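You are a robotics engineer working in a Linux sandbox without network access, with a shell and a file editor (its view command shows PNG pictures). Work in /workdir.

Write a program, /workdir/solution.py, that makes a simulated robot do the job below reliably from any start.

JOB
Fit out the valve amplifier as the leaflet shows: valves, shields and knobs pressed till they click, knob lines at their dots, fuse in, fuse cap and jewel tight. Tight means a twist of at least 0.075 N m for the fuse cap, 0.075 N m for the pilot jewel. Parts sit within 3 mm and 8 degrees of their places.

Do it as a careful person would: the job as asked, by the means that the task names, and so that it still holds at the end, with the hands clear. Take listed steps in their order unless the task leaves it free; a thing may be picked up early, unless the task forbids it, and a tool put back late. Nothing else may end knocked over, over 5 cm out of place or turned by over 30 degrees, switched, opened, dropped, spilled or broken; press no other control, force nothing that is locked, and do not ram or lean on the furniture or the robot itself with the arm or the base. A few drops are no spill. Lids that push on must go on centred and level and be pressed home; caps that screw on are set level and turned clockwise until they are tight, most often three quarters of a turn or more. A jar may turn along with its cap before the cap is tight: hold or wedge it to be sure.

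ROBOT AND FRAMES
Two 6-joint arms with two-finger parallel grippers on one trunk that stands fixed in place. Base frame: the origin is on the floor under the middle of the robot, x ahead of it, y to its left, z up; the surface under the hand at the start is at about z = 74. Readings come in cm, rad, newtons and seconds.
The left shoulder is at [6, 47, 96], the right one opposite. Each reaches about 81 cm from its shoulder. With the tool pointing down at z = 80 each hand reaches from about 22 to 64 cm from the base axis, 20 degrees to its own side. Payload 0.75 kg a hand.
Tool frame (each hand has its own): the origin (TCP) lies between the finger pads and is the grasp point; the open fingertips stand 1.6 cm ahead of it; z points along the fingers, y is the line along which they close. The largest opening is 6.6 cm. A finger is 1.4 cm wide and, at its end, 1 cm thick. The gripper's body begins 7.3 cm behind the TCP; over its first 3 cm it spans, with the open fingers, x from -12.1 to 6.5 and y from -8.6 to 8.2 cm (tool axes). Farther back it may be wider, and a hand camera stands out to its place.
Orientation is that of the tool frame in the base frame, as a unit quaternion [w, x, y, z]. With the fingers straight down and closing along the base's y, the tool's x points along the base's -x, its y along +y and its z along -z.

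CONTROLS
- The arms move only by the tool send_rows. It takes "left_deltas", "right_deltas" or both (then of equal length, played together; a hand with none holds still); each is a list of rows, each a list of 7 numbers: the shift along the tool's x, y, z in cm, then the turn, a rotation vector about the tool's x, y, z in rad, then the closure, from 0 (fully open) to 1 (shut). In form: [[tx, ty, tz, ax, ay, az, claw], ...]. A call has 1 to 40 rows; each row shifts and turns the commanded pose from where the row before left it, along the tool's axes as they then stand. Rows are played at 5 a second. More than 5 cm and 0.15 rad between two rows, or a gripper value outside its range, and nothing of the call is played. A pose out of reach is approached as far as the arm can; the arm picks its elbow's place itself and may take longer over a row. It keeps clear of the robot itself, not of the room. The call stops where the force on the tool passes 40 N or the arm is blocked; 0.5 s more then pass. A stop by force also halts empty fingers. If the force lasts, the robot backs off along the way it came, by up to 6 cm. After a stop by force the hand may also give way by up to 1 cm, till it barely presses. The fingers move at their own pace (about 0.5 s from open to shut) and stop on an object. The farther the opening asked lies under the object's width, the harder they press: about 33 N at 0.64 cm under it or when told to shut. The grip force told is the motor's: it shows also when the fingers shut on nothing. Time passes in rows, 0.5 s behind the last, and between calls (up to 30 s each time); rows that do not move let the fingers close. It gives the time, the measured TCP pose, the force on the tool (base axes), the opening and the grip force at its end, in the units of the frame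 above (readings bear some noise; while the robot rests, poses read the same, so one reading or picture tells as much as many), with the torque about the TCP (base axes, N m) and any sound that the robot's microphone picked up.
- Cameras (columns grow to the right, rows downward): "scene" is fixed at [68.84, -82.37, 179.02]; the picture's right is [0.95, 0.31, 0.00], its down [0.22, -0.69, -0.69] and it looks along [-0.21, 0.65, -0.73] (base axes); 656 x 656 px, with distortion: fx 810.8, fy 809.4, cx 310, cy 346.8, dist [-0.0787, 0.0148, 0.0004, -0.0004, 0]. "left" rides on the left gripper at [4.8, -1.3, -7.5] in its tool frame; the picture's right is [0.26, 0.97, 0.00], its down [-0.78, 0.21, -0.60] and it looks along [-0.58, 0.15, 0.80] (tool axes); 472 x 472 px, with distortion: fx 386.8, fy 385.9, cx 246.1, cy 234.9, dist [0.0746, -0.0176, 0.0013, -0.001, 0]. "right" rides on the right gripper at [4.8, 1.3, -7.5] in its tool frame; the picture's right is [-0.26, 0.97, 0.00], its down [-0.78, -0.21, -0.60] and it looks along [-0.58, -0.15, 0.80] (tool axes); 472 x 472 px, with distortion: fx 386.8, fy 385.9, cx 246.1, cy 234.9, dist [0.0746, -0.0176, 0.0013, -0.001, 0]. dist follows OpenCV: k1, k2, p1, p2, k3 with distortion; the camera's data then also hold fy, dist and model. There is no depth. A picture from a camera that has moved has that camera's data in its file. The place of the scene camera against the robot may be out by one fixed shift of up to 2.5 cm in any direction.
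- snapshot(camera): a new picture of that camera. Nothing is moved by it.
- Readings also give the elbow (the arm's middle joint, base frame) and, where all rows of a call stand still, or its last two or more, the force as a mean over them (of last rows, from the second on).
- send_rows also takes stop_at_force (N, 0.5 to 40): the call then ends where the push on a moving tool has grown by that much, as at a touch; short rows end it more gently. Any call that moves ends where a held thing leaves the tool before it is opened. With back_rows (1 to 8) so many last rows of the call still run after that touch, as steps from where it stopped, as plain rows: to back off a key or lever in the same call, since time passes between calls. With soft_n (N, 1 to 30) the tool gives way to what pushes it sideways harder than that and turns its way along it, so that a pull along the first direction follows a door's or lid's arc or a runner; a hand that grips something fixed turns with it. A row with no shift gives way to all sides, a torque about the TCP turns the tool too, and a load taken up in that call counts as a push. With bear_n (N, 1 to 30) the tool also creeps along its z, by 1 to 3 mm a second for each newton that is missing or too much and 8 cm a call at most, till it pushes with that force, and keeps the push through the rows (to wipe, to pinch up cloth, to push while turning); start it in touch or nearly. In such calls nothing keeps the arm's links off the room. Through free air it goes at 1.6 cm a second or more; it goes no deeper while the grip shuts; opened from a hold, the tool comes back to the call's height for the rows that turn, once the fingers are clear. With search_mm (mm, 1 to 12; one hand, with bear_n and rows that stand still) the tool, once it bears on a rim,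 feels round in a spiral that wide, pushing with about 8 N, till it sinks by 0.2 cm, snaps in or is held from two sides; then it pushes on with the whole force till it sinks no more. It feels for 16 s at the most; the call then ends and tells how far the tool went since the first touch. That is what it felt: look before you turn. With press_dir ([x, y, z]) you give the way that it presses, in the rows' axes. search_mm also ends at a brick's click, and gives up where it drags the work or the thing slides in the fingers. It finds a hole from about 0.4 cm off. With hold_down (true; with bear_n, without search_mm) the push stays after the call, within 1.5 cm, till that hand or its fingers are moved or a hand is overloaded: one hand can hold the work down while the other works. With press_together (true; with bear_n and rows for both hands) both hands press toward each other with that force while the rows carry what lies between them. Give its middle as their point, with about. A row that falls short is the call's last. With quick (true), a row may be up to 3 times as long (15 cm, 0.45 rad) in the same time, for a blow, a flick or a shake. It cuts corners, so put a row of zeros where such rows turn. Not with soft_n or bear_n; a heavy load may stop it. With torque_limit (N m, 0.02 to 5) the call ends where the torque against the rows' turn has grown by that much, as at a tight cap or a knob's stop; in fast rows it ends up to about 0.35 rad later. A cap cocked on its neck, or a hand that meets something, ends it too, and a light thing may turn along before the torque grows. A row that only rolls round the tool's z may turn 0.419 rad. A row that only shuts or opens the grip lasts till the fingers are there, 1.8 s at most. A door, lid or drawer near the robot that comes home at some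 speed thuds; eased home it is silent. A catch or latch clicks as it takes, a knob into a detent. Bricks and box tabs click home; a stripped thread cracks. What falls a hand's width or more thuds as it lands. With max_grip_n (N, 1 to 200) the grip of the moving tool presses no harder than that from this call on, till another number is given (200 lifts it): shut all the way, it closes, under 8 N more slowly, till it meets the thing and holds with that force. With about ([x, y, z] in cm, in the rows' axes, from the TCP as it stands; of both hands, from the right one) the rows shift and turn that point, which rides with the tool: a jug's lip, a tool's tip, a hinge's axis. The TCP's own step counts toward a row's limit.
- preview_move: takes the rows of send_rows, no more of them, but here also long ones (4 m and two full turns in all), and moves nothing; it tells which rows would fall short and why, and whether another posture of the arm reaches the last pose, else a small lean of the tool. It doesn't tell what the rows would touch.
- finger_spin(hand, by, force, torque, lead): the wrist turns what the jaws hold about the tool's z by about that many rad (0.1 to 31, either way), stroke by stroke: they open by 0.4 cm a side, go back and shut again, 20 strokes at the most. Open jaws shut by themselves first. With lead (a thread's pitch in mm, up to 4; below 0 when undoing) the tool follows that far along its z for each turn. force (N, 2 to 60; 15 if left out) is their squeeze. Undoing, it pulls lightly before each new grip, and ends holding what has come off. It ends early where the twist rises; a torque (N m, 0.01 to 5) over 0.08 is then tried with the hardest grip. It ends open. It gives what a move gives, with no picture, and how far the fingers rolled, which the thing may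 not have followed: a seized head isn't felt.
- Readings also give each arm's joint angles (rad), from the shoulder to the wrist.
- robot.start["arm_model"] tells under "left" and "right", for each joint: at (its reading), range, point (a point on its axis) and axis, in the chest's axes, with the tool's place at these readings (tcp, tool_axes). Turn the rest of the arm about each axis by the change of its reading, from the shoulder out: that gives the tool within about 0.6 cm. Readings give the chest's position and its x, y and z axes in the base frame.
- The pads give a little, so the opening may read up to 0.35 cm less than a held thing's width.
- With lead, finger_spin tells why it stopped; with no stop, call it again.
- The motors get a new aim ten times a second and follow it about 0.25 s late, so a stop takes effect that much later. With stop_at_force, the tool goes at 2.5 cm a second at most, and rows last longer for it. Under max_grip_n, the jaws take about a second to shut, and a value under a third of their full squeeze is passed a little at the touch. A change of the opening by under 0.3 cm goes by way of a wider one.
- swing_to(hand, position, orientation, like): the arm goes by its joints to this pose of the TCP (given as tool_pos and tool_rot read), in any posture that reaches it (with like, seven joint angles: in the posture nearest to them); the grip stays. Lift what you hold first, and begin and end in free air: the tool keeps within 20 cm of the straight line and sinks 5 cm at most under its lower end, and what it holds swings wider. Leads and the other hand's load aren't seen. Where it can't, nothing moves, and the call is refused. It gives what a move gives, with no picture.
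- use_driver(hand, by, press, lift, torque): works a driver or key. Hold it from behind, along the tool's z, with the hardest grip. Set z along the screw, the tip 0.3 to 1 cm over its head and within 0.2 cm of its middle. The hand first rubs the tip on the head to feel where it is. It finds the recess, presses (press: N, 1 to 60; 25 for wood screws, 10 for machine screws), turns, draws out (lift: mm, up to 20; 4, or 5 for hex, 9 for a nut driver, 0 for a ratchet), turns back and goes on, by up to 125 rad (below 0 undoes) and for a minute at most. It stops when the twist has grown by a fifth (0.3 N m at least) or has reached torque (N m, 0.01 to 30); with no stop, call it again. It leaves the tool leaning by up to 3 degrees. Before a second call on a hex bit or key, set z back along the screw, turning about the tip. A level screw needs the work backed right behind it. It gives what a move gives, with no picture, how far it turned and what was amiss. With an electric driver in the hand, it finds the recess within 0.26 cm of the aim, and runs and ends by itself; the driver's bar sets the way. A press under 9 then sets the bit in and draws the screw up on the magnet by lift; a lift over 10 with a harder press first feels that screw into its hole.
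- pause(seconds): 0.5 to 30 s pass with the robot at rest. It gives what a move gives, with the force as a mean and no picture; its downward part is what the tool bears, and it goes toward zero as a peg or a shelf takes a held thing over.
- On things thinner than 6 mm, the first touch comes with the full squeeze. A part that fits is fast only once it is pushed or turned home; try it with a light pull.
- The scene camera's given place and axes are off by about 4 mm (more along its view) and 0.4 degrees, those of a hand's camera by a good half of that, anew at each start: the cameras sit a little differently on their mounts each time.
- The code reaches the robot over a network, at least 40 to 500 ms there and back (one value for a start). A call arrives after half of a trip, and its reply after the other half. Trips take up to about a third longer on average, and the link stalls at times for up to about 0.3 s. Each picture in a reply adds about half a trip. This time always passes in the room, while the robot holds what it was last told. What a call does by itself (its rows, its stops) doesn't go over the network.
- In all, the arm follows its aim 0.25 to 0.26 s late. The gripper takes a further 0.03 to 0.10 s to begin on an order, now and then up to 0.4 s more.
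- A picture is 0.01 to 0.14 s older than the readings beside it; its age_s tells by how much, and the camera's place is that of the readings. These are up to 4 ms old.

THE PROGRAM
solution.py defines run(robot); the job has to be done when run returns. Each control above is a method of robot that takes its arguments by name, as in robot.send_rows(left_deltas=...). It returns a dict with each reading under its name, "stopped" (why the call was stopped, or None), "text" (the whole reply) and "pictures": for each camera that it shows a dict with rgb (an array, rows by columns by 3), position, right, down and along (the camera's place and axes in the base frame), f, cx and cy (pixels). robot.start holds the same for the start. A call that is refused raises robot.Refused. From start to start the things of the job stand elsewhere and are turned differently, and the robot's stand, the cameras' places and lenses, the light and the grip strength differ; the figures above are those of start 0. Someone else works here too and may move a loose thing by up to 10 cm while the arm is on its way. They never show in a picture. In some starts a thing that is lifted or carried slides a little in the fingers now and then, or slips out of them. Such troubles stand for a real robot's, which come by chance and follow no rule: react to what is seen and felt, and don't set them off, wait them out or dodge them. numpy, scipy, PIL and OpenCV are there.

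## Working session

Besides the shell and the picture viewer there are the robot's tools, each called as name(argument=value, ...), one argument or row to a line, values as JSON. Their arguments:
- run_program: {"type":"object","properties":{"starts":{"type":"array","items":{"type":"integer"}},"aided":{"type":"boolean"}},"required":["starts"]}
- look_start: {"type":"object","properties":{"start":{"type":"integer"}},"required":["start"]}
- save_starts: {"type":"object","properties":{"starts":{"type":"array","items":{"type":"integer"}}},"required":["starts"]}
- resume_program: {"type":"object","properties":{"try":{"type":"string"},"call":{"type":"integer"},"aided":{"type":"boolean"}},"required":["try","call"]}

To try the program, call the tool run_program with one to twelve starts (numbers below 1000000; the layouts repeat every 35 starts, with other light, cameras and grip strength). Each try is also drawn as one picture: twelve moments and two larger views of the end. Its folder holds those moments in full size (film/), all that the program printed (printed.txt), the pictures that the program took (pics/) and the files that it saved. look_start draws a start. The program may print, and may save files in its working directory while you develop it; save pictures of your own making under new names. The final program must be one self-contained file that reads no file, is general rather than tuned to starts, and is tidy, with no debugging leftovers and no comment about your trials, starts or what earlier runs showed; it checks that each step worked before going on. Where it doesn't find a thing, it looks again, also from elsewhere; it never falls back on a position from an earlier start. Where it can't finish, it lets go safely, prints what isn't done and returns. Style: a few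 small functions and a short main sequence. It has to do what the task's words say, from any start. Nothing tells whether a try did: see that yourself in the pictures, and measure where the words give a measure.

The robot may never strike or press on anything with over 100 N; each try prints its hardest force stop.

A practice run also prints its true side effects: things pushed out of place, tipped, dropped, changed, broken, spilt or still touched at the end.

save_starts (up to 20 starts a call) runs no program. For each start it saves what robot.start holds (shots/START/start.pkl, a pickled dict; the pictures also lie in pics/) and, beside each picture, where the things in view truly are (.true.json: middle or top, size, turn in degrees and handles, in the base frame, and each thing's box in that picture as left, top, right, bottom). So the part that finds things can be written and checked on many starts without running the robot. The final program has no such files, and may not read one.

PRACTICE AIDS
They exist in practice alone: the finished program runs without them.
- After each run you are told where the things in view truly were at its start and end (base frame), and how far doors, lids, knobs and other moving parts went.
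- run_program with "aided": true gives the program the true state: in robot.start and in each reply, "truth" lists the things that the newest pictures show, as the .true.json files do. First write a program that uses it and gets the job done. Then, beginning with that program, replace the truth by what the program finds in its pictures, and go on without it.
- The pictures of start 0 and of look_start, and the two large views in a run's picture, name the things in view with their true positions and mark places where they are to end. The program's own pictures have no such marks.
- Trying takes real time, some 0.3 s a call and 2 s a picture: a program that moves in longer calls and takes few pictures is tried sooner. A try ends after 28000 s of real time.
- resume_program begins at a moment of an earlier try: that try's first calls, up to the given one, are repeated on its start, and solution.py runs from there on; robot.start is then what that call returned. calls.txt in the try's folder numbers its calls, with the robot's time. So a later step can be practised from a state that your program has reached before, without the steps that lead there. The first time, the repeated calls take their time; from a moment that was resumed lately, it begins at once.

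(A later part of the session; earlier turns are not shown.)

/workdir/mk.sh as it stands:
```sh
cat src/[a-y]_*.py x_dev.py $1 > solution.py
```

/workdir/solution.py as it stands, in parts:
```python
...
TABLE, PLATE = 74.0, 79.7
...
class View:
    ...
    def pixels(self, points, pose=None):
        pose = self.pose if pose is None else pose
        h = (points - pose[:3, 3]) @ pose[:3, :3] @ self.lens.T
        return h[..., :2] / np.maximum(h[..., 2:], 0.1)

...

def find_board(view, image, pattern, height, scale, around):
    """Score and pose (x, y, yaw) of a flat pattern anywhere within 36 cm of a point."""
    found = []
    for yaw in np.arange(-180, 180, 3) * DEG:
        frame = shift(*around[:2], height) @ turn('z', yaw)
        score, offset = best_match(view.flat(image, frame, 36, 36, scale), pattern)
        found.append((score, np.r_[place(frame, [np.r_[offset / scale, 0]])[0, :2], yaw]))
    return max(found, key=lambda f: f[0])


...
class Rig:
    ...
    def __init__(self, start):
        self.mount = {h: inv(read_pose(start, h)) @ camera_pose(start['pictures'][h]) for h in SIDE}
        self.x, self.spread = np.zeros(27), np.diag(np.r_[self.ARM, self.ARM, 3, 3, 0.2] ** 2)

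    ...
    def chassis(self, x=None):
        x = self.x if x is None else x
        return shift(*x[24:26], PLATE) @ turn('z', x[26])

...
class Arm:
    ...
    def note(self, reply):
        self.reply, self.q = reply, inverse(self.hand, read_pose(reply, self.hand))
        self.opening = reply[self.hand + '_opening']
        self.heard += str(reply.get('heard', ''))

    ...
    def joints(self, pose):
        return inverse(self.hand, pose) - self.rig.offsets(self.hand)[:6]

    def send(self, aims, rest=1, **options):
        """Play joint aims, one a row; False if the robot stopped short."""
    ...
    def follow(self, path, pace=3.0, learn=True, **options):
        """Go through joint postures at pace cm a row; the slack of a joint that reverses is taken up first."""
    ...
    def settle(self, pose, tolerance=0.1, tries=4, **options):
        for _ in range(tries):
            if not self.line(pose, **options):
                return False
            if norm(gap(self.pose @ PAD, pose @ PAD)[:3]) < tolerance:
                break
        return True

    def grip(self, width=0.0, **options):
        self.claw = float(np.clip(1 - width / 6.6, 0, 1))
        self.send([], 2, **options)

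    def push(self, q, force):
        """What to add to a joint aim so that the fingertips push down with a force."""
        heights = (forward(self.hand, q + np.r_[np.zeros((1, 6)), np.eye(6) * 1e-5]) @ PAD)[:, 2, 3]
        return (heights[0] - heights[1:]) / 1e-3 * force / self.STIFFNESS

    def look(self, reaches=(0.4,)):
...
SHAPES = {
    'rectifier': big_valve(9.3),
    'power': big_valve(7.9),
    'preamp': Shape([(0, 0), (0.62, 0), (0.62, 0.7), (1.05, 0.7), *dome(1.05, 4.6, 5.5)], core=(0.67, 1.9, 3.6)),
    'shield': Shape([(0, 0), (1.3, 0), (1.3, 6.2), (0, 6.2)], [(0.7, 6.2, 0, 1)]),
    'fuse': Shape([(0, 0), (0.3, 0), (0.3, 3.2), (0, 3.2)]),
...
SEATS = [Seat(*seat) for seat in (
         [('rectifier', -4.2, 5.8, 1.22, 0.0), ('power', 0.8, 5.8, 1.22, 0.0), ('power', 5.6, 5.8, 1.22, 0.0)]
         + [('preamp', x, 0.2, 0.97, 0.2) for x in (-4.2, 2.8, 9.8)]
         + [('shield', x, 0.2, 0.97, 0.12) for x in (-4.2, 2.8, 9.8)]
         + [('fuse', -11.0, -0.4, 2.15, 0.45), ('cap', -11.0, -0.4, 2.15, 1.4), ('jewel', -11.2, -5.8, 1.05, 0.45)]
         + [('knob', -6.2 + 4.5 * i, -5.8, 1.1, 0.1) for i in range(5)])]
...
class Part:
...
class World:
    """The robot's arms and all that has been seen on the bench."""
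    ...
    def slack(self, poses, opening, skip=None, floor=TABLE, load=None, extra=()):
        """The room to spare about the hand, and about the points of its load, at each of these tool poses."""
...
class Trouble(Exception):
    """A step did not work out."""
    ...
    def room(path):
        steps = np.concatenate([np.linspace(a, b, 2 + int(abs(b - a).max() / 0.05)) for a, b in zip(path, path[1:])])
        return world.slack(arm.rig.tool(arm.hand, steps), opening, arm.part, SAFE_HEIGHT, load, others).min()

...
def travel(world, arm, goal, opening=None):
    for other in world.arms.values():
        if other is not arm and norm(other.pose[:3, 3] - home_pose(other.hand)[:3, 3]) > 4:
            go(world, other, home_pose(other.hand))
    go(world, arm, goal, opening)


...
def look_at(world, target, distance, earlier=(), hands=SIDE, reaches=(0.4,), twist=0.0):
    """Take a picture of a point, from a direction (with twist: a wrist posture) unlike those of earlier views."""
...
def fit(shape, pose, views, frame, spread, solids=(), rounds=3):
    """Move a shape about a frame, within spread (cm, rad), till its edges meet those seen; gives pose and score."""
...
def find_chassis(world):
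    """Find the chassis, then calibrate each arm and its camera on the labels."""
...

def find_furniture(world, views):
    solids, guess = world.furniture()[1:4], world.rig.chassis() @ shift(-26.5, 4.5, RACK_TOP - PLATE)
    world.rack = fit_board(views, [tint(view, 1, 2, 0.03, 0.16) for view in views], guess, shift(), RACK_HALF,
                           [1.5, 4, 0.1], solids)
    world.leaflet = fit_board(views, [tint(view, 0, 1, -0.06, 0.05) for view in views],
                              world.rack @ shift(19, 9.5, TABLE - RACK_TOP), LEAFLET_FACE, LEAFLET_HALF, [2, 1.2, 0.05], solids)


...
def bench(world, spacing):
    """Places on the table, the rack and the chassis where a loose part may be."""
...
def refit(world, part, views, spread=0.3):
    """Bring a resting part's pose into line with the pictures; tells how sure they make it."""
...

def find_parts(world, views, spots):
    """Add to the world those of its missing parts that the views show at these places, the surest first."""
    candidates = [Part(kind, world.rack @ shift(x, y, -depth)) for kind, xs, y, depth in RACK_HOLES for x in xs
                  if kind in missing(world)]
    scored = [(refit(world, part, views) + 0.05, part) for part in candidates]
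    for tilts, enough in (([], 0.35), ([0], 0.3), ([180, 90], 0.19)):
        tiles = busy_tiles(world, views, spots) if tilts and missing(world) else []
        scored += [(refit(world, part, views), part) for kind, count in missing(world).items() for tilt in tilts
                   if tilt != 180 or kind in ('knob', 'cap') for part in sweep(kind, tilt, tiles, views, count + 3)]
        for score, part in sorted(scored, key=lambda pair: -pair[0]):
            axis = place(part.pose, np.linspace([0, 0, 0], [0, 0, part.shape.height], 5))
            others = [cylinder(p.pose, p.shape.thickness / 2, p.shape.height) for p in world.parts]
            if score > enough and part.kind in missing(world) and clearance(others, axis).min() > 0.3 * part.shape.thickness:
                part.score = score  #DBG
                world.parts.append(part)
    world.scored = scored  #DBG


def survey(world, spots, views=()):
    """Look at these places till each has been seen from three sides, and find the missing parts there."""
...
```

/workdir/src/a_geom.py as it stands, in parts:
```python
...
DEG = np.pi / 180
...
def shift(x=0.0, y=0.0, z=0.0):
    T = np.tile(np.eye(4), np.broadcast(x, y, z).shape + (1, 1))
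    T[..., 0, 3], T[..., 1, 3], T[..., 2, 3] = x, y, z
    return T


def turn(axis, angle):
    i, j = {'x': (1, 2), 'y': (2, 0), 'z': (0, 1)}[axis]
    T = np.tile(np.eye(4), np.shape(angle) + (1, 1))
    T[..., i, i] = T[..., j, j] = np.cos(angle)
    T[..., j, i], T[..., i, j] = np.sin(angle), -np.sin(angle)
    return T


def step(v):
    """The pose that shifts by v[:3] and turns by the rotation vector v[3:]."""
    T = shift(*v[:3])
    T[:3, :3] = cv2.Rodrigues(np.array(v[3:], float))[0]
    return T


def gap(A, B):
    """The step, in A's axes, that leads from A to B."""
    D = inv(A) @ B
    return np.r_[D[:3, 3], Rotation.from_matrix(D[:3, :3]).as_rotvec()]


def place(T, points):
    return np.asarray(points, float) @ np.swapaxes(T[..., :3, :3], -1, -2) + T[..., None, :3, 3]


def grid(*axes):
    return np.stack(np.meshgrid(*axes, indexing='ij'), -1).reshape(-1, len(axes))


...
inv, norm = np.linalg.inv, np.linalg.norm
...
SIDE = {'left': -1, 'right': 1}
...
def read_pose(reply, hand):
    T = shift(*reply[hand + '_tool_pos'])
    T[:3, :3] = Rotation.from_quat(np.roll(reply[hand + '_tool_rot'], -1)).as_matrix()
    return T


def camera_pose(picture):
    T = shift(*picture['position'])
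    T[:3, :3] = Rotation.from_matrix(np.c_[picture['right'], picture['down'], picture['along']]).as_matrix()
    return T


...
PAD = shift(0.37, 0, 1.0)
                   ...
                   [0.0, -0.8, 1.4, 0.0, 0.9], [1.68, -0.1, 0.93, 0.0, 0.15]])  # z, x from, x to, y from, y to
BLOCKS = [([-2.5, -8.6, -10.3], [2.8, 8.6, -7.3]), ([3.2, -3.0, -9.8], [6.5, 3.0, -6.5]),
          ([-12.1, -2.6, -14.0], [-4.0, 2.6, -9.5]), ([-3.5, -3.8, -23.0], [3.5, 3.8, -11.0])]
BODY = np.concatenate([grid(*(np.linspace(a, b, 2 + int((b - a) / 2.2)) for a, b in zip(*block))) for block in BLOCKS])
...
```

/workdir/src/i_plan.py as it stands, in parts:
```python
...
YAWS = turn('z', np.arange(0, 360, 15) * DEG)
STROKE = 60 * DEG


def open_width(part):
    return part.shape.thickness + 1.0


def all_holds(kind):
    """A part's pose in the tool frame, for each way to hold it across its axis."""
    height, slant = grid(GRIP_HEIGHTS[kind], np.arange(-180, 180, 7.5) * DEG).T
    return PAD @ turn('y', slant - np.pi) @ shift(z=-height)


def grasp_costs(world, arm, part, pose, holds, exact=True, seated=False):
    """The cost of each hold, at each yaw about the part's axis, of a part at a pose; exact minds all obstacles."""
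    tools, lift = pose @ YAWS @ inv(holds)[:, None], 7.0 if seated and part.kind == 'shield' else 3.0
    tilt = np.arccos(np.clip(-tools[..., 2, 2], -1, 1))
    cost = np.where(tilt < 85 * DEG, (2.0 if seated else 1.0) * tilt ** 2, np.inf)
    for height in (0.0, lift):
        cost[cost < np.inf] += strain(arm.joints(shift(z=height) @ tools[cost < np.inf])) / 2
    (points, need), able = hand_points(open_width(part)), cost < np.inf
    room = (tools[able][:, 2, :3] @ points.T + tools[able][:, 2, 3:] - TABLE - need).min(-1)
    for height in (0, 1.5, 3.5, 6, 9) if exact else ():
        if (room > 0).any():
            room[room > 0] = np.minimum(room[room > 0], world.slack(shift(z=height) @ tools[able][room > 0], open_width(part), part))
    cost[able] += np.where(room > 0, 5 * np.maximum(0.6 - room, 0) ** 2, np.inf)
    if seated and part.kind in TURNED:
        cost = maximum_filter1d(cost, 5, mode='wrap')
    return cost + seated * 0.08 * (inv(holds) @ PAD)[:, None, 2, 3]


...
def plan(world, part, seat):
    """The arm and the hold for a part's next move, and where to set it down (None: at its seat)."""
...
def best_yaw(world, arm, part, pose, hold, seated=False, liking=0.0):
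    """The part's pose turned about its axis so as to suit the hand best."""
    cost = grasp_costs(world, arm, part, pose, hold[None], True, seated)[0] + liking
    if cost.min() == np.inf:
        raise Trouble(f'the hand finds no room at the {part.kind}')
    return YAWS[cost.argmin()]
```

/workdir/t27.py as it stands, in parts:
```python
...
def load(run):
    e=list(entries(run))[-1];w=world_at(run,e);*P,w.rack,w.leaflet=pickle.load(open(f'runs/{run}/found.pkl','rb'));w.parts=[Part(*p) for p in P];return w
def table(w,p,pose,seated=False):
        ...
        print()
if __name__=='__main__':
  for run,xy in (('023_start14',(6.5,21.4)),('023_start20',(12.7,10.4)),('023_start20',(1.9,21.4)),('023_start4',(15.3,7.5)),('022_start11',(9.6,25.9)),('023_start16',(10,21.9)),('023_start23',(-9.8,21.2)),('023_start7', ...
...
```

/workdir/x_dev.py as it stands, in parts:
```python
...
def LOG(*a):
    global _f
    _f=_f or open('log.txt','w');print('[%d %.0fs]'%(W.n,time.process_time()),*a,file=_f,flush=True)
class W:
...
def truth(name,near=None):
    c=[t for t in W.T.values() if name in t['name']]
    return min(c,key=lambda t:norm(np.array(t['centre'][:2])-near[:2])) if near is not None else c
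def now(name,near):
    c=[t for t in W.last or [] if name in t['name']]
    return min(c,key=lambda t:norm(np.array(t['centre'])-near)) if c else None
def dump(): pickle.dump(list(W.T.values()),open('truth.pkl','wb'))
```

```bash
cd /workdir && python - <<'EOF'
import re
def sub(f,a,b):
    s=open(f).read();assert a in s,(f,a);open(f,'w').write(s.replace(a,b))
sub('src/a_geom.py',"""BLOCKS = [([-2.5, -8.6, -10.3], [2.8, 8.6, -7.3]), ([3.2, -3.0, -9.8], [6.5, 3.0, -6.5]),
          ([-12.1, -2.6, -14.0], [-4.0, 2.6, -9.5]), ([-3.5, -3.8, -23.0], [3.5, 3.8, -11.0])]""",
"""BLOCKS = [([-2.5, -7.7, -10.3], [2.8, 7.7, -7.3]), ([3.4, -2.6, -9.2], [6.5, 2.6, -6.4]),
          ([-12.1, -2.6, -14.0], [-4.0, 2.6, -9.5]), ([-3.3, -3.3, -23.0], [3.3, 3.3, -11.0])]""")
sub('src/i_plan.py',"""    for height in (0, 1.5, 3.5, 6, 9) if exact else ():
        if (room > 0).any():
            room[room > 0] = np.minimum(room[room > 0], world.slack(shift(z=height) @ tools[able][room > 0], open_width(part), part))
""","""    for height, back in [(0, 0), (0, 2), (0, BACK), (1.5, 0), (4, 0), (8, 0), (4, BACK)] if exact else ():
        poses = shift(z=height) @ tools[able][room > 0] @ shift(z=-back)
        room[room > 0] = np.minimum(room[room > 0], world.slack(poses, open_width(part), part))
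""")
sub('src/i_plan.py',"STROKE = 60 * DEG\n","STROKE, BACK = 60 * DEG, 4.5\n")
sub('src/i_plan.py',"""    cost = grasp_costs(world, arm, part, pose, hold[None], True, seated)[0] + liking
    if cost.min() == np.inf:
        raise Trouble(f'the hand finds no room at the {part.kind}')
    return YAWS[cost.argmin()]""","""    cost = grasp_costs(world, arm, part, pose, hold[None], True, seated)[0] + liking
    if cost.min() == np.inf:
        raise Trouble(f'the hand finds no room at the {part.kind}')
    return YAWS[cost.argmin()]""")
EOF
cat > src/j_hand.py <<'EOF'


# ---------------------------------------------------------------- picking up and setting down

def lose(world, part):
    world.parts.remove(part)
    world.lost_at = part.middle
    raise Trouble(f'the {part.kind} is no longer where it was')


def sight(world, arm, part, tool):
    """Hover before a grasp and correct the part's pose by the hand's own picture; tells how far it was off."""
    travel(world, arm, tool @ shift(z=-BACK), open_width(part))
    view, before = arm.look(), part.middle
    score = refit(world, part, [view.moved(arm.pose @ arm.rig.eye(arm.hand))])
    LOG('sight', part.kind, 'score %.2f' % score, 'moved', part.middle - before, 'err', miss(world, part))  #DBG
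    if score < 0.17:
        lose(world, part)
    return norm(part.middle - before)


def pick(world, arm, part, hold):
    for _ in range(3):
        yaw = best_yaw(world, arm, part, part.pose, hold)
        if sight(world, arm, part, part.pose @ yaw @ inv(hold)) < 0.5:
            break
    tool = part.pose @ yaw @ inv(hold)
    if arm.line(tool @ shift(z=-1.5)) and arm.settle(tool, 0.12, 3):
        arm.grip()
    LOG('grip', arm.opening, gap(tool, arm.pose) * [10, 10, 10, 57, 57, 57])  #DBG
    if not -0.4 < arm.opening - part.shape.thickness < 0.3:
        let_go(arm, part)
        lose(world, part)
    _, _, _, *slip = gap(hold, inv(arm.pose) @ part.pose @ yaw)
    grasp = place(inv(part.pose @ yaw), [(arm.pose @ PAD)[:3, 3]])[0] * [1, 0, 1]
    arm.part, arm.hold = part, PAD @ shift(*-hold[:3, 3]) @ hold @ turn('y', slip[1]) @ shift(*-grasp)
    part.pose, start = None, arm.pose
    if not (arm.line(shift(z=1.6) @ start, 0.6) and arm.line(shift(z=3) @ start)):
        raise Trouble(f'the {part.kind} did not come up')


def let_go(arm, part):
    """Open the fingers and draw them back from a part."""
    arm.grip(open_width(part))
    arm.part = None
    arm.line(arm.pose @ shift(z=-BACK))


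def check_hold(world, arm):
    """Measure how the part sits in the fingers; gives the view and the shift from the room to the arm's readings."""
    view, part = arm.look(), arm.part
    if arm.opening < part.shape.thickness - 0.4:
        raise Trouble(f'the {part.kind} slipped out of the fingers')
    eye = arm.rig.eye(arm.hand)
    frame = PAD @ shift(*-arm.hold[:3, 3]) @ arm.hold
    before=arm.hold  #DBG
    arm.hold, score = fit(part.shape, arm.hold, [view.moved(eye)], frame, [0.15, 0.03, 0.15, 0, 0.08, 0])
    LOG('hold %.2f' % score, gap(before, arm.hold) * [10, 10, 10, 57, 57, 57], 'err', miss(world, part, view.pose @ inv(eye) @ arm.hold, True))  #DBG
    return view, arm.pose @ eye @ inv(view.pose)


def lower(arm, tool, rim, strength):
    """Feel the way down to a pose, harder once past a rim that high above it; gives the height left."""
    lag, force = np.where(np.arange(6) == 1, arm.lag[1], 0.5 * (arm.aim - arm.q)), 0.0

    def height():
        return (arm.pose @ PAD - tool @ PAD)[2, 3]

    arm.heard = ''
    for _ in range(30):
        before = height()
        if before > rim:
            lag = lag + np.clip(0.6 * (arm.joints(shift(z=before) @ tool) - arm.q), -0.004, 0.004)
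        q = arm.joints(shift(z=before - 0.25) @ tool)
        moved = arm.send([q + lag + arm.push(q, force)])
        LOG('  f', force, ((arm.pose @ arm.hold - tool @ arm.hold)[:3, 3] * 10).round(1), 'F', np.round(arm.reply[arm.hand + '_contact_force']), arm.heard)  #DBG
        force += 3.0 * (before - height() < 0.1)
        if not moved or 'snap' in arm.heard or force > np.interp(rim - height(), [0.1, 0.3], [min(6, strength), strength]):
            break
    arm.send([arm.q + np.where(np.arange(6) == 1, arm.lag[1], 0.5 * lag)])
    return height()


def hover(world, arm, pose, height):
    """Carry the part to some height above a pose; gives the tool pose that would bring it right there."""
    travel(world, arm, shift(z=height) @ pose @ inv(arm.hold))
    view, drift = check_hold(world, arm)
    return view, drift @ pose @ inv(arm.hold)


def set_down(world, arm, pose):
    part = arm.part
    _, tool = hover(world, arm, pose @ best_yaw(world, arm, part, pose, arm.hold), 2.0)
    arm.settle(shift(z=0.5) @ tool, 0.15, 2)
    if lower(arm, tool, 0.0, 3) > 0.6:
        raise Trouble(f'something is in the way of the {part.kind}')
    part.pose = shift(*(arm.pose @ arm.hold - pose)[:2, 3]) @ pose
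    let_go(arm, part)
EOF
cat > src/k_seat.py <<'EOF'


# ---------------------------------------------------------------- fitting the parts

PECKS = [(0, 0), (0, 0), (1, 0), (-1, 0), (0, 1), (0, -1), (2, 0), (-2, 0), (1, 1), (-1, -1), (1, -1), (-1, 1)]


def knob_line(view, pose):
    """The angle from a knob's y axis to the line on its top, and how clear the line is."""
    angle, radius = grid(np.arange(-180, 180) * DEG, np.linspace(0.3, 0.85, 8)).T
    points = place(pose, np.c_[-radius * np.sin(angle), radius * np.cos(angle), 0 * angle + SHAPES['knob'].height])
    u, v = view.pixels(points).T
    grey = np.log(map_coordinates(view.rgb.mean(2), [v, u], order=1) + 5).reshape(360, -1)
    dark = np.median(np.minimum(np.roll(grey, 25, 0), np.roll(grey, -25, 0)) - grey, axis=1)
    dark = gaussian_filter1d(dark, 5, mode='wrap')
    return (dark.argmax() - 180) * DEG, dark.max()


def insert(world, arm, seat):
    """Bring the held part over its seat and push it in, feeling about if it lands on the rim."""
    part, rim, angles = arm.part, seat.rim - seat.foot, np.arange(len(YAWS)) * 2 * np.pi / len(YAWS)
    over = 5.7 if seat.kind == 'shield' else rim
    yaw = best_yaw(world, arm, part, world.seat(seat), arm.hold, True)
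    for k, (x, y) in enumerate(PECKS):
        if k % 3 == 0:
            view, tool = hover(world, arm, world.seat(seat) @ yaw, over + 0.9)
            if seat.kind == 'knob' and k == 0:
                line, clear = knob_line(view, view.pose @ inv(view.eye) @ arm.hold)
                LOG('line', line / DEG, clear)  #DBG
            arm.settle(shift(z=over + 0.4) @ tool, 0.07, 3)
        aim = shift(*yaw[:3, :3] @ world.seat(seat)[:3, :3] @ [0.12 * x, 0.1 * y, 0]) @ tool
        arm.line(shift(z=rim + 0.4) @ aim, 0.6)
        arm.settle(shift(z=rim + 0.35) @ aim, 0.07, 3)
        pressed = seat.kind not in ('fuse', 'cap', 'jewel')
        height = lower(arm, aim, rim, 24 if pressed else 3)
        LOG('peck', k, 'height %.2f' % height, arm.heard)  #DBG
        if 'snap' in arm.heard if pressed else height < rim - 0.3:
            return
        if arm.opening < part.shape.thickness - 0.4:
            break
        arm.line(shift(z=rim + 0.4 - height) @ arm.pose, 0.6)
    raise Trouble(f'the {part.kind} did not go in')


def stroke(arm, axis, angle, **options):
    """Turn the hand about an upright axis; False if it was stopped."""
    start, count = arm.pose, 1 + int(abs(angle) / 0.12)
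    poses = axis @ turn('z', np.linspace(0, angle, count + 1)[1:]) @ inv(axis) @ start
    return arm.follow(arm.joints(poses), 1.5, False, **options)


def fill(world, seat):
    """Get a part of the right kind into a seat, by way of other places and hands if need be."""
    part = min((p for p in world.parts if p.kind == seat.kind and not p.seated), key=lambda p: min(
        grasp_costs(world, arm, p, p.pose, all_holds(p.kind)).min() for arm in world.arms.values()))
    for _ in range(5):
        arm, hold, stop = plan(world, part, seat)
        pick(world, arm, part, hold)
        if stop is None:
            insert(world, arm, seat)
            part.pose, part.seated = world.seat(seat), True
            let_go(arm, part)
            return
        set_down(world, arm, stop)


def explore(world):
    views = find_chassis(world)
    for x, y in ((-26, 14), (-30, 0), (-20, 20), (-26, -8)):
        views += filter(None, [look_at(world, (world.rig.chassis() @ shift(x, y, -4))[:3, 3], 30)])
    find_furniture(world, views)
    spots = bench(world, 0.33)
    survey(world, spots[spots[:, 2] < PLATE], views)
EOF
cat >> x_dev.py <<'EOF'
NAME={'rectifier':'rectifier','power':'power valve','preamp':'preamp','shield':'shield','fuse':'glass fuse','cap':'fuse cap','jewel':'jewel','knob':'knob'}
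def to_true(world):
    ch=truth('chassis')
    return shift(*ch[0]['centre'])@turn('z',ch[0]['yaw']*DEG)@inv(world.rig.chassis()) if ch else np.eye(4)
def miss(world,part,pose=None,local=False):
    pose=to_true(world)@(part.pose if pose is None else pose);m=(pose@shift(z=part.shape.height/2))[:3,3];t=now(NAME[part.kind],m)
    if not t or norm(m-t['centre'])>2: return None
    e=(m-t['centre'])*10
    return (pose[:3,:3].T@e if local else e).round(1),'tilt %.0f/%s'%(np.arccos(pose[2,2].clip(-1,1))/DEG,t.get('tilt'))
def save_state(world,name):
    pickle.dump(dict(x=world.rig.x,spread=world.rig.spread,mount=world.rig.mount,rack=world.rack,leaflet=world.leaflet,parts=[(p.kind,p.pose,p.seated) for p in world.parts],T=W.T,
        arms={h:(a.lag,a.aim,a.claw) for h,a in world.arms.items()}),open(name+'.ck','wb'));LOG('CHECKPOINT',name)
def load_state(world,f):
    d=pickle.load(open(f,'rb'));r=world.rig;r.x,r.spread,r.mount,world.rack,world.leaflet=d['x'],d['spread'],d['mount'],d['rack'],d['leaflet'];W.T.update(d['T'])
    for k,p,s in d['parts']: world.parts.append(Part(k,p));world.parts[-1].seated=s
    for h,a in world.arms.items(): a.lag,a.aim,a.claw=d['arms'][h]
def trace():
    import traceback;LOG('EXC',traceback.format_exc()[-500:])
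EOF
cat > e15.py <<'EOF'
def run(robot):
    robot=W(robot);W.world=world=World(robot)
    try:
        explore(world);LOG('found',[(p.kind,round(p.score,2)) for p in world.parts]);save_state(world,'s')
        for i,seat in enumerate(SEATS):
            if seat.kind in ('cap','jewel'): continue
            LOG('=====',i,seat.kind)
            try: fill(world,seat)
            except Trouble as t:
                LOG('TROUBLE',t)
                if any(a.part for a in world.arms.values()): break
            save_state(world,'s%d'%i)
    except Exception: trace()
    finally: dump()
EOF
cat > mock.py <<'EOF'
"""Kinematic stand-in for the robot: catches crashes before a real run."""
import pickle,sys,os,numpy as np
os.makedirs('/tmp/mock',exist_ok=True);src=open('/workdir/solution.py').read();os.chdir('/tmp/mock');os.system('rm -f pics.pk')
G={};exec(compile(src,'solution.py','exec'),G);globals().update({k:v for k,v in G.items() if k[0]!='_'})
import glob,json
class Mock:
    class Refused(Exception): pass
    def __init__(s,n):
        s.start=pickle.load(open(f'/workdir/shots/{n}/start.pkl','rb'));s.T={h:read_pose(s.start,h) for h in SIDE};s.o={h:6.6 for h in SIDE}
        s.start['truth']=sum([json.load(open(f))['things'] for f in glob.glob(f'/workdir/shots/{n}/pics/*.true.json')],[])
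        s.m={h:inv(s.T[h])@camera_pose(s.start['pictures'][h]) for h in SIDE};s.n=0
    def reply(s):
        r=dict(s.start,stopped=None)
        for h in SIDE: r[h+'_tool_pos']=s.T[h][:3,3];r[h+'_tool_rot']=np.roll(Rotation.from_matrix(s.T[h][:3,:3]).as_quat(),1);r[h+'_opening']=s.o[h]
        return r
    def send_rows(s,**k):
        w=G['W'].world;out={}
        for h in SIDE:
            for r in k.get(h+'_deltas',[]):
                assert norm(r[:3])<=5 and norm(r[3:6])<=.15,r
                s.T[h]=s.T[h]@step(r[:6]);s.o[h]=6.6*(1-r[6]);a=w.arms[h]
                if r[6]==1:
                    p=a.part or min((p for p in w.parts if p.pose is not None),key=lambda p:norm(p.middle-s.T[h][:3,3]));s.o[h]=p.shape.thickness-.1
        f=sys._getframe()
        while f and f.f_code.co_name!='lower': f=f.f_back
        if f and f.f_locals['height']()<.3: out['heard']='snap'
        if k.get('torque_limit'):
            s.n+=1
            if s.n%4==0: out['stopped']='the torque'
        return dict(s.reply(),**out)
    def snapshot(s,camera):
        C=s.T[camera]@s.m[camera];return dict(s.reply(),pictures={camera:dict(s.start['pictures'][camera],position=C[:3,3],right=C[:3,0],down=C[:3,1],along=C[:3,2])})
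if __name__=='__main__':
    run=glob.glob(f'/workdir/runs/02[23]_start{sys.argv[1]}')[0];m=Mock(int(sys.argv[1]));ch=[t for t in m.start['truth'] if 'chassis' in t['name']][0]
    *P,rack,leaf=pickle.load(open(run+'/found.pkl','rb'))
    G['find_board']=lambda *a:(1,np.r_[ch['centre'][:2],ch['yaw']*DEG]);G['Rig'].learn=lambda *a:5
    def ff(w,v): w.rack,w.leaflet=rack,leaf
    def fp(w,*a):
        if not w.parts: w.parts=[G['Part'](*p) for p in P]
        for p in w.parts: p.score=1
    G['find_furniture'],G['find_parts']=ff,fp;G['fit']=lambda s,pose,*a,**k:(pose,.6);G['paint']=lambda *a:0;G['knob_line']=lambda *a:(np.random.choice([0,0,1.5]),1)
    G['Arm'].LAG*=0;G['Arm'].LAG_PLAY*=0
    G['run'](m);print(open('log.txt').read())
EOF
export OMP_NUM_THREADS=1; sh mk.sh e15.py; python mock.py 1 | grep -v "  f " | cut -c1-170 | tail -60
```

```text
[323 19s] sight fuse score 0.60 moved [0. 0. 0.] err (array([ 4.9, -0.3, -0.8]), 'tilt 0/0')
[326 19s] grip 0.5 [-0. -0. -0. -0.  0.  0.]
[332 19s] pic 46 right [ 45. -17.  94.] [ 0.6  0.7  1.1 -0.   1.3 -0.1] 0 []
[332 19s] hold 0.60 [0. 0. 0. 0. 0. 0.] err None
[344 19s] HEARD snap
[345 19s] HEARD snap
[345 19s] peck 0 height -0.20 snapsnap
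[347 19s] CHECKPOINT s9
[347 19s] ===== 12 knob
[347 20s] route knob 3.4 [('r', 0, 1.05, array([ 48., -23.,  80.]), 1)] 2
[350 20s] pic 47 right [29. -6. 90.] [ 1.   0.7  1.2 -0.   1.2 -0. ] 0 []
[350 20s] sight knob score 0.60 moved [0. 0. 0.] err (array([ 4.7, -2.7,  0.6]), 'tilt 0/0')
[353 20s] grip 1.9 [-0. -0. -0. -0.  0.  0.]
[359 20s] pic 48 right [ 44. -24.  91.] [0.5 0.6 1.4 0.  1.1 0.1] 0 []
[359 20s] hold 0.60 [0. 0. 0. 0. 0. 0.] err None
[359 20s] line 0.0 1
[368 20s] HEARD snap
[369 20s] HEARD snap
[369 20s] peck 0 height -0.15 snapsnap
[371 20s] CHECKPOINT s12
[371 20s] ===== 13 knob
[371 21s] route knob 3.4 [('r', 0, 1.05, array([ 51., -26.,  80.]), 1)] 2
[375 21s] pic 49 right [ 33. -10.  90.] [ 0.9  0.7  1.3 -0.   1.1 -0.1] 0 []
[375 21s] sight knob score 0.60 moved [0. 0. 0.] err (array([ 4. , -2.4,  0.6]), 'tilt 0/0')
[378 21s] grip 1.9 [-0. -0. -0. -0.  0. -0.]
[384 21s] pic 50 right [ 48. -29.  91.] [ 0.4  0.6  1.4 -0.   1.1 -0.6] 0 []
[384 21s] hold 0.60 [0. 0. 0. 0. 0. 0.] err None
[384 21s] line 0.0 1
[393 21s] HEARD snap
[394 21s] HEARD snap
[394 21s] peck 0 height -0.15 snapsnap
[396 21s] CHECKPOINT s13
[396 21s] ===== 14 knob
[396 22s] route knob 3.8 [('r', 0, 1.05, array([ 54., -29.,  80.]), 1)] 2
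[400 22s] pic 51 right [ 33. -16.  89.] [ 0.8  0.5  1.6 -0.   1.   0. ] 0 []
[400 22s] sight knob score 0.60 moved [0. 0. 0.] err (array([ 3. , -1.3, -0.4]), 'tilt 0/0')
[403 22s] grip 1.9 [-0.  0. -0.  0.  0. -0.]
[409 22s] pic 52 right [ 50. -31.  91.] [ 0.4  0.7  1.3 -0.   1.2 -0.4] 0 []
[409 22s] hold 0.60 [0. 0. 0. 0. 0. 0.] err None
[409 22s] line 0.0 1
[418 22s] HEARD snap
[419 22s] HEARD snap
[419 22s] peck 0 height -0.15 snapsnap
[421 22s] CHECKPOINT s14
[421 22s] ===== 15 knob
[421 23s] route knob 3.8 [('r', 0, 1.05, array([ 57., -33.,  80.]), 1)] 2
[425 23s] pic 53 right [ 30. -13.  89.] [ 0.9  0.6  1.6 -0.   1.  -0.1] 0 []
[425 23s] sight knob score 0.60 moved [0. 0. 0.] err (array([ 3.5, -1.3, -0.5]), 'tilt 0/0')
[428 23s] grip 1.9 [-0. -0. -0. -0.  0.  0.]
[434 23s] pic 54 right [ 52. -32.  91.] [0.3 0.8 1.1 0.  1.2 0.1] 0 []
[434 23s] hold 0.60 [0. 0. 0. 0. 0. 0.] err None
[434 23s] line 85.94366926962348 1
[443 23s] HEARD snap
[444 23s] HEARD snap
[444 23s] peck 0 height -0.15 snapsnap
[446 23s] CHECKPOINT s15
[446 23s] ===== 16 knob
[446 24s] TROUBLE no way to take the knob to its seat
[446 24s] CHECKPOINT s16
```

run_program(
  starts=[1,34],
  aided=true,
)

```text
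start 1: the program ran to its end; ended at 1040 s after 713 calls; force stops 0; side effects: none; picture: runs/024_start1/film.png
truly, at the start (base frame, cm): amplifier chassis middle [56.4, -23.4, 79.7], turned -48.0 degrees; glass fuse middle [39.6, -3.1, 76.0], turned -45.0 degrees; rectifier valve middle [59.9, 8.2, 78.6], turned -65.0 degrees; power valve middle [41.8, 23.2, 77.9], turned 86.0 degrees; power valve middle [49.8, 7.1, 78.4], turned -45.0 degrees; preamp valve middle [39.0, 4.2, 77.6], turned -45.0 degrees; valve shield middle [36.6, 15.6, 77.1], turned -166.0 degrees; preamp valve middle [43.0, 0.3, 77.6], turned -45.0 degrees; valve shield middle [46.4, 3.7, 78.7], turned -45.0 degrees; preamp valve middle [47.0, -3.7, 77.6], turned -45.0 degrees; valve shield middle [50.3, -0.3, 78.7], turned -45.0 degrees; pointer knob middle [26.4, -9.4, 75.0], turned 122.0 degrees; pointer knob middle [32.8, -9.9, 76.4], turned -45.0 degrees; pointer knob middle [36.8, -13.9, 76.4], turned -45.0 degrees; pointer knob middle [32.2, -2.5, 76.4], turned -45.0 degrees; pointer knob middle [36.2, -6.5, 76.4], turned -45.0 degrees
truly, at the end (base frame, cm): amplifier chassis middle [56.4, -23.4, 79.7], turned -48.0 degrees; glass fuse middle [48.7, -15.5, 81.2], turned -64.0 degrees; power valve middle [61.2, -20.0, 83.7], turned 86.0 degrees; power valve middle [64.3, -23.7, 83.8], turned -16.0 degrees; preamp valve middle [53.7, -20.1, 82.7], turned -63.0 degrees; valve shield middle [53.7, -20.1, 82.9], turned -167.0 degrees; preamp valve middle [58.4, -25.3, 82.7], turned -63.0 degrees; valve shield middle [58.4, -25.3, 82.9], turned -63.0 degrees; preamp valve middle [63.2, -30.5, 82.7], turned -18.0 degrees; valve shield middle [63.1, -30.5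, 82.9], turned -63.0 degrees; pointer knob middle [50.9, -26.0, 80.7], turned -48.0 degrees; pointer knob middle [54.0, -29.3, 80.7], turned -48.0 degrees; pointer knob middle [57.0, -32.7, 80.7], turned -93.0 degrees; pointer knob middle [47.9, -22.7, 80.7], turned -78.0 degrees; fuse cap middle [33.0, 5.5, 75.1], turned -172.0 degrees; pilot jewel middle [40.5, -10.2, 76.6], turned -45.0 degrees

start 34: the program ran to its end; ended at 1134 s after 664 calls; force stops 0; side effects: none; picture: runs/024_start34/film.png
truly, at the start (base frame, cm): amplifier chassis middle [58.2, -9.3, 79.7], turned -47.0 degrees; glass fuse middle [39.6, 11.0, 76.0], turned -45.0 degrees; rectifier valve middle [64.3, 18.1, 78.6], turned -116.0 degrees; power valve middle [38.5, 31.5, 75.6], turned 43.0 degrees; power valve middle [66.6, 24.0, 77.9], turned -169.0 degrees; preamp valve middle [39.0, 18.4, 77.6], turned -45.0 degrees; valve shield middle [38.8, 26.1, 77.1], turned 155.0 degrees; preamp valve middle [43.0, 14.4, 77.6], turned -45.0 degrees; valve shield middle [46.4, 17.8, 78.7], turned -45.0 degrees; preamp valve middle [47.0, 10.5, 77.6], turned -45.0 degrees; valve shield middle [50.3, 13.9, 78.7], turned -45.0 degrees; pointer knob middle [28.9, 8.2, 76.4], turned -45.0 degrees; pointer knob middle [29.0, 0.0, 75.0], turned -53.0 degrees; pointer knob middle [32.3, -4.0, 74.8], turned 76.0 degrees; pointer knob middle [32.2, 11.6, 76.4], turned -45.0 degrees; pointer knob middle [36.2, 7.6, 76.4], turned -45.0 degrees
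truly, at the end (base frame, cm): amplifier chassis middle [58.2, -9.3, 79.7], turned -47.0 degrees; glass fuse middle [50.4, -1.5, 81.2], turned -73.0 degrees; rectifier valve middle [59.4, -2.2, 84.5], turned 168.0 degrees; power valve middle [62.8, -5.9, 83.8], turned 15.0 degrees; power valve middle [66.1, -9.5, 83.8], turned -156.0 degrees; valve shield middle [55.4, -6.1, 82.9], turned -99.0 degrees; preamp valve middle [65.0, -16.3, 82.7], turned -60.0 degrees; valve shield middle [65.0, -16.3, 82.9], turned 59.0 degrees; valve shield middle [60.2, -11.2, 82.9], turned 74.0 degrees; pointer knob middle [49.7, -8.7, 80.7], turned -91.0 degrees; pointer knob middle [29.0, 0.0, 75.0], turned -53.0 degrees; pointer knob middle [58.9, -18.6, 80.7], turned 45.0 degrees; pointer knob middle [55.8, -15.3, 80.7], turned -76.0 degrees; pointer knob middle [40.0, 15.6, 76.4], turned -45.0 degrees; fuse cap middle [35.4, 15.1, 76.7], turned -45.0 degrees; amplifier leaflet middle [82.4, -0.3, 87.3], turned -43.0 degrees
```

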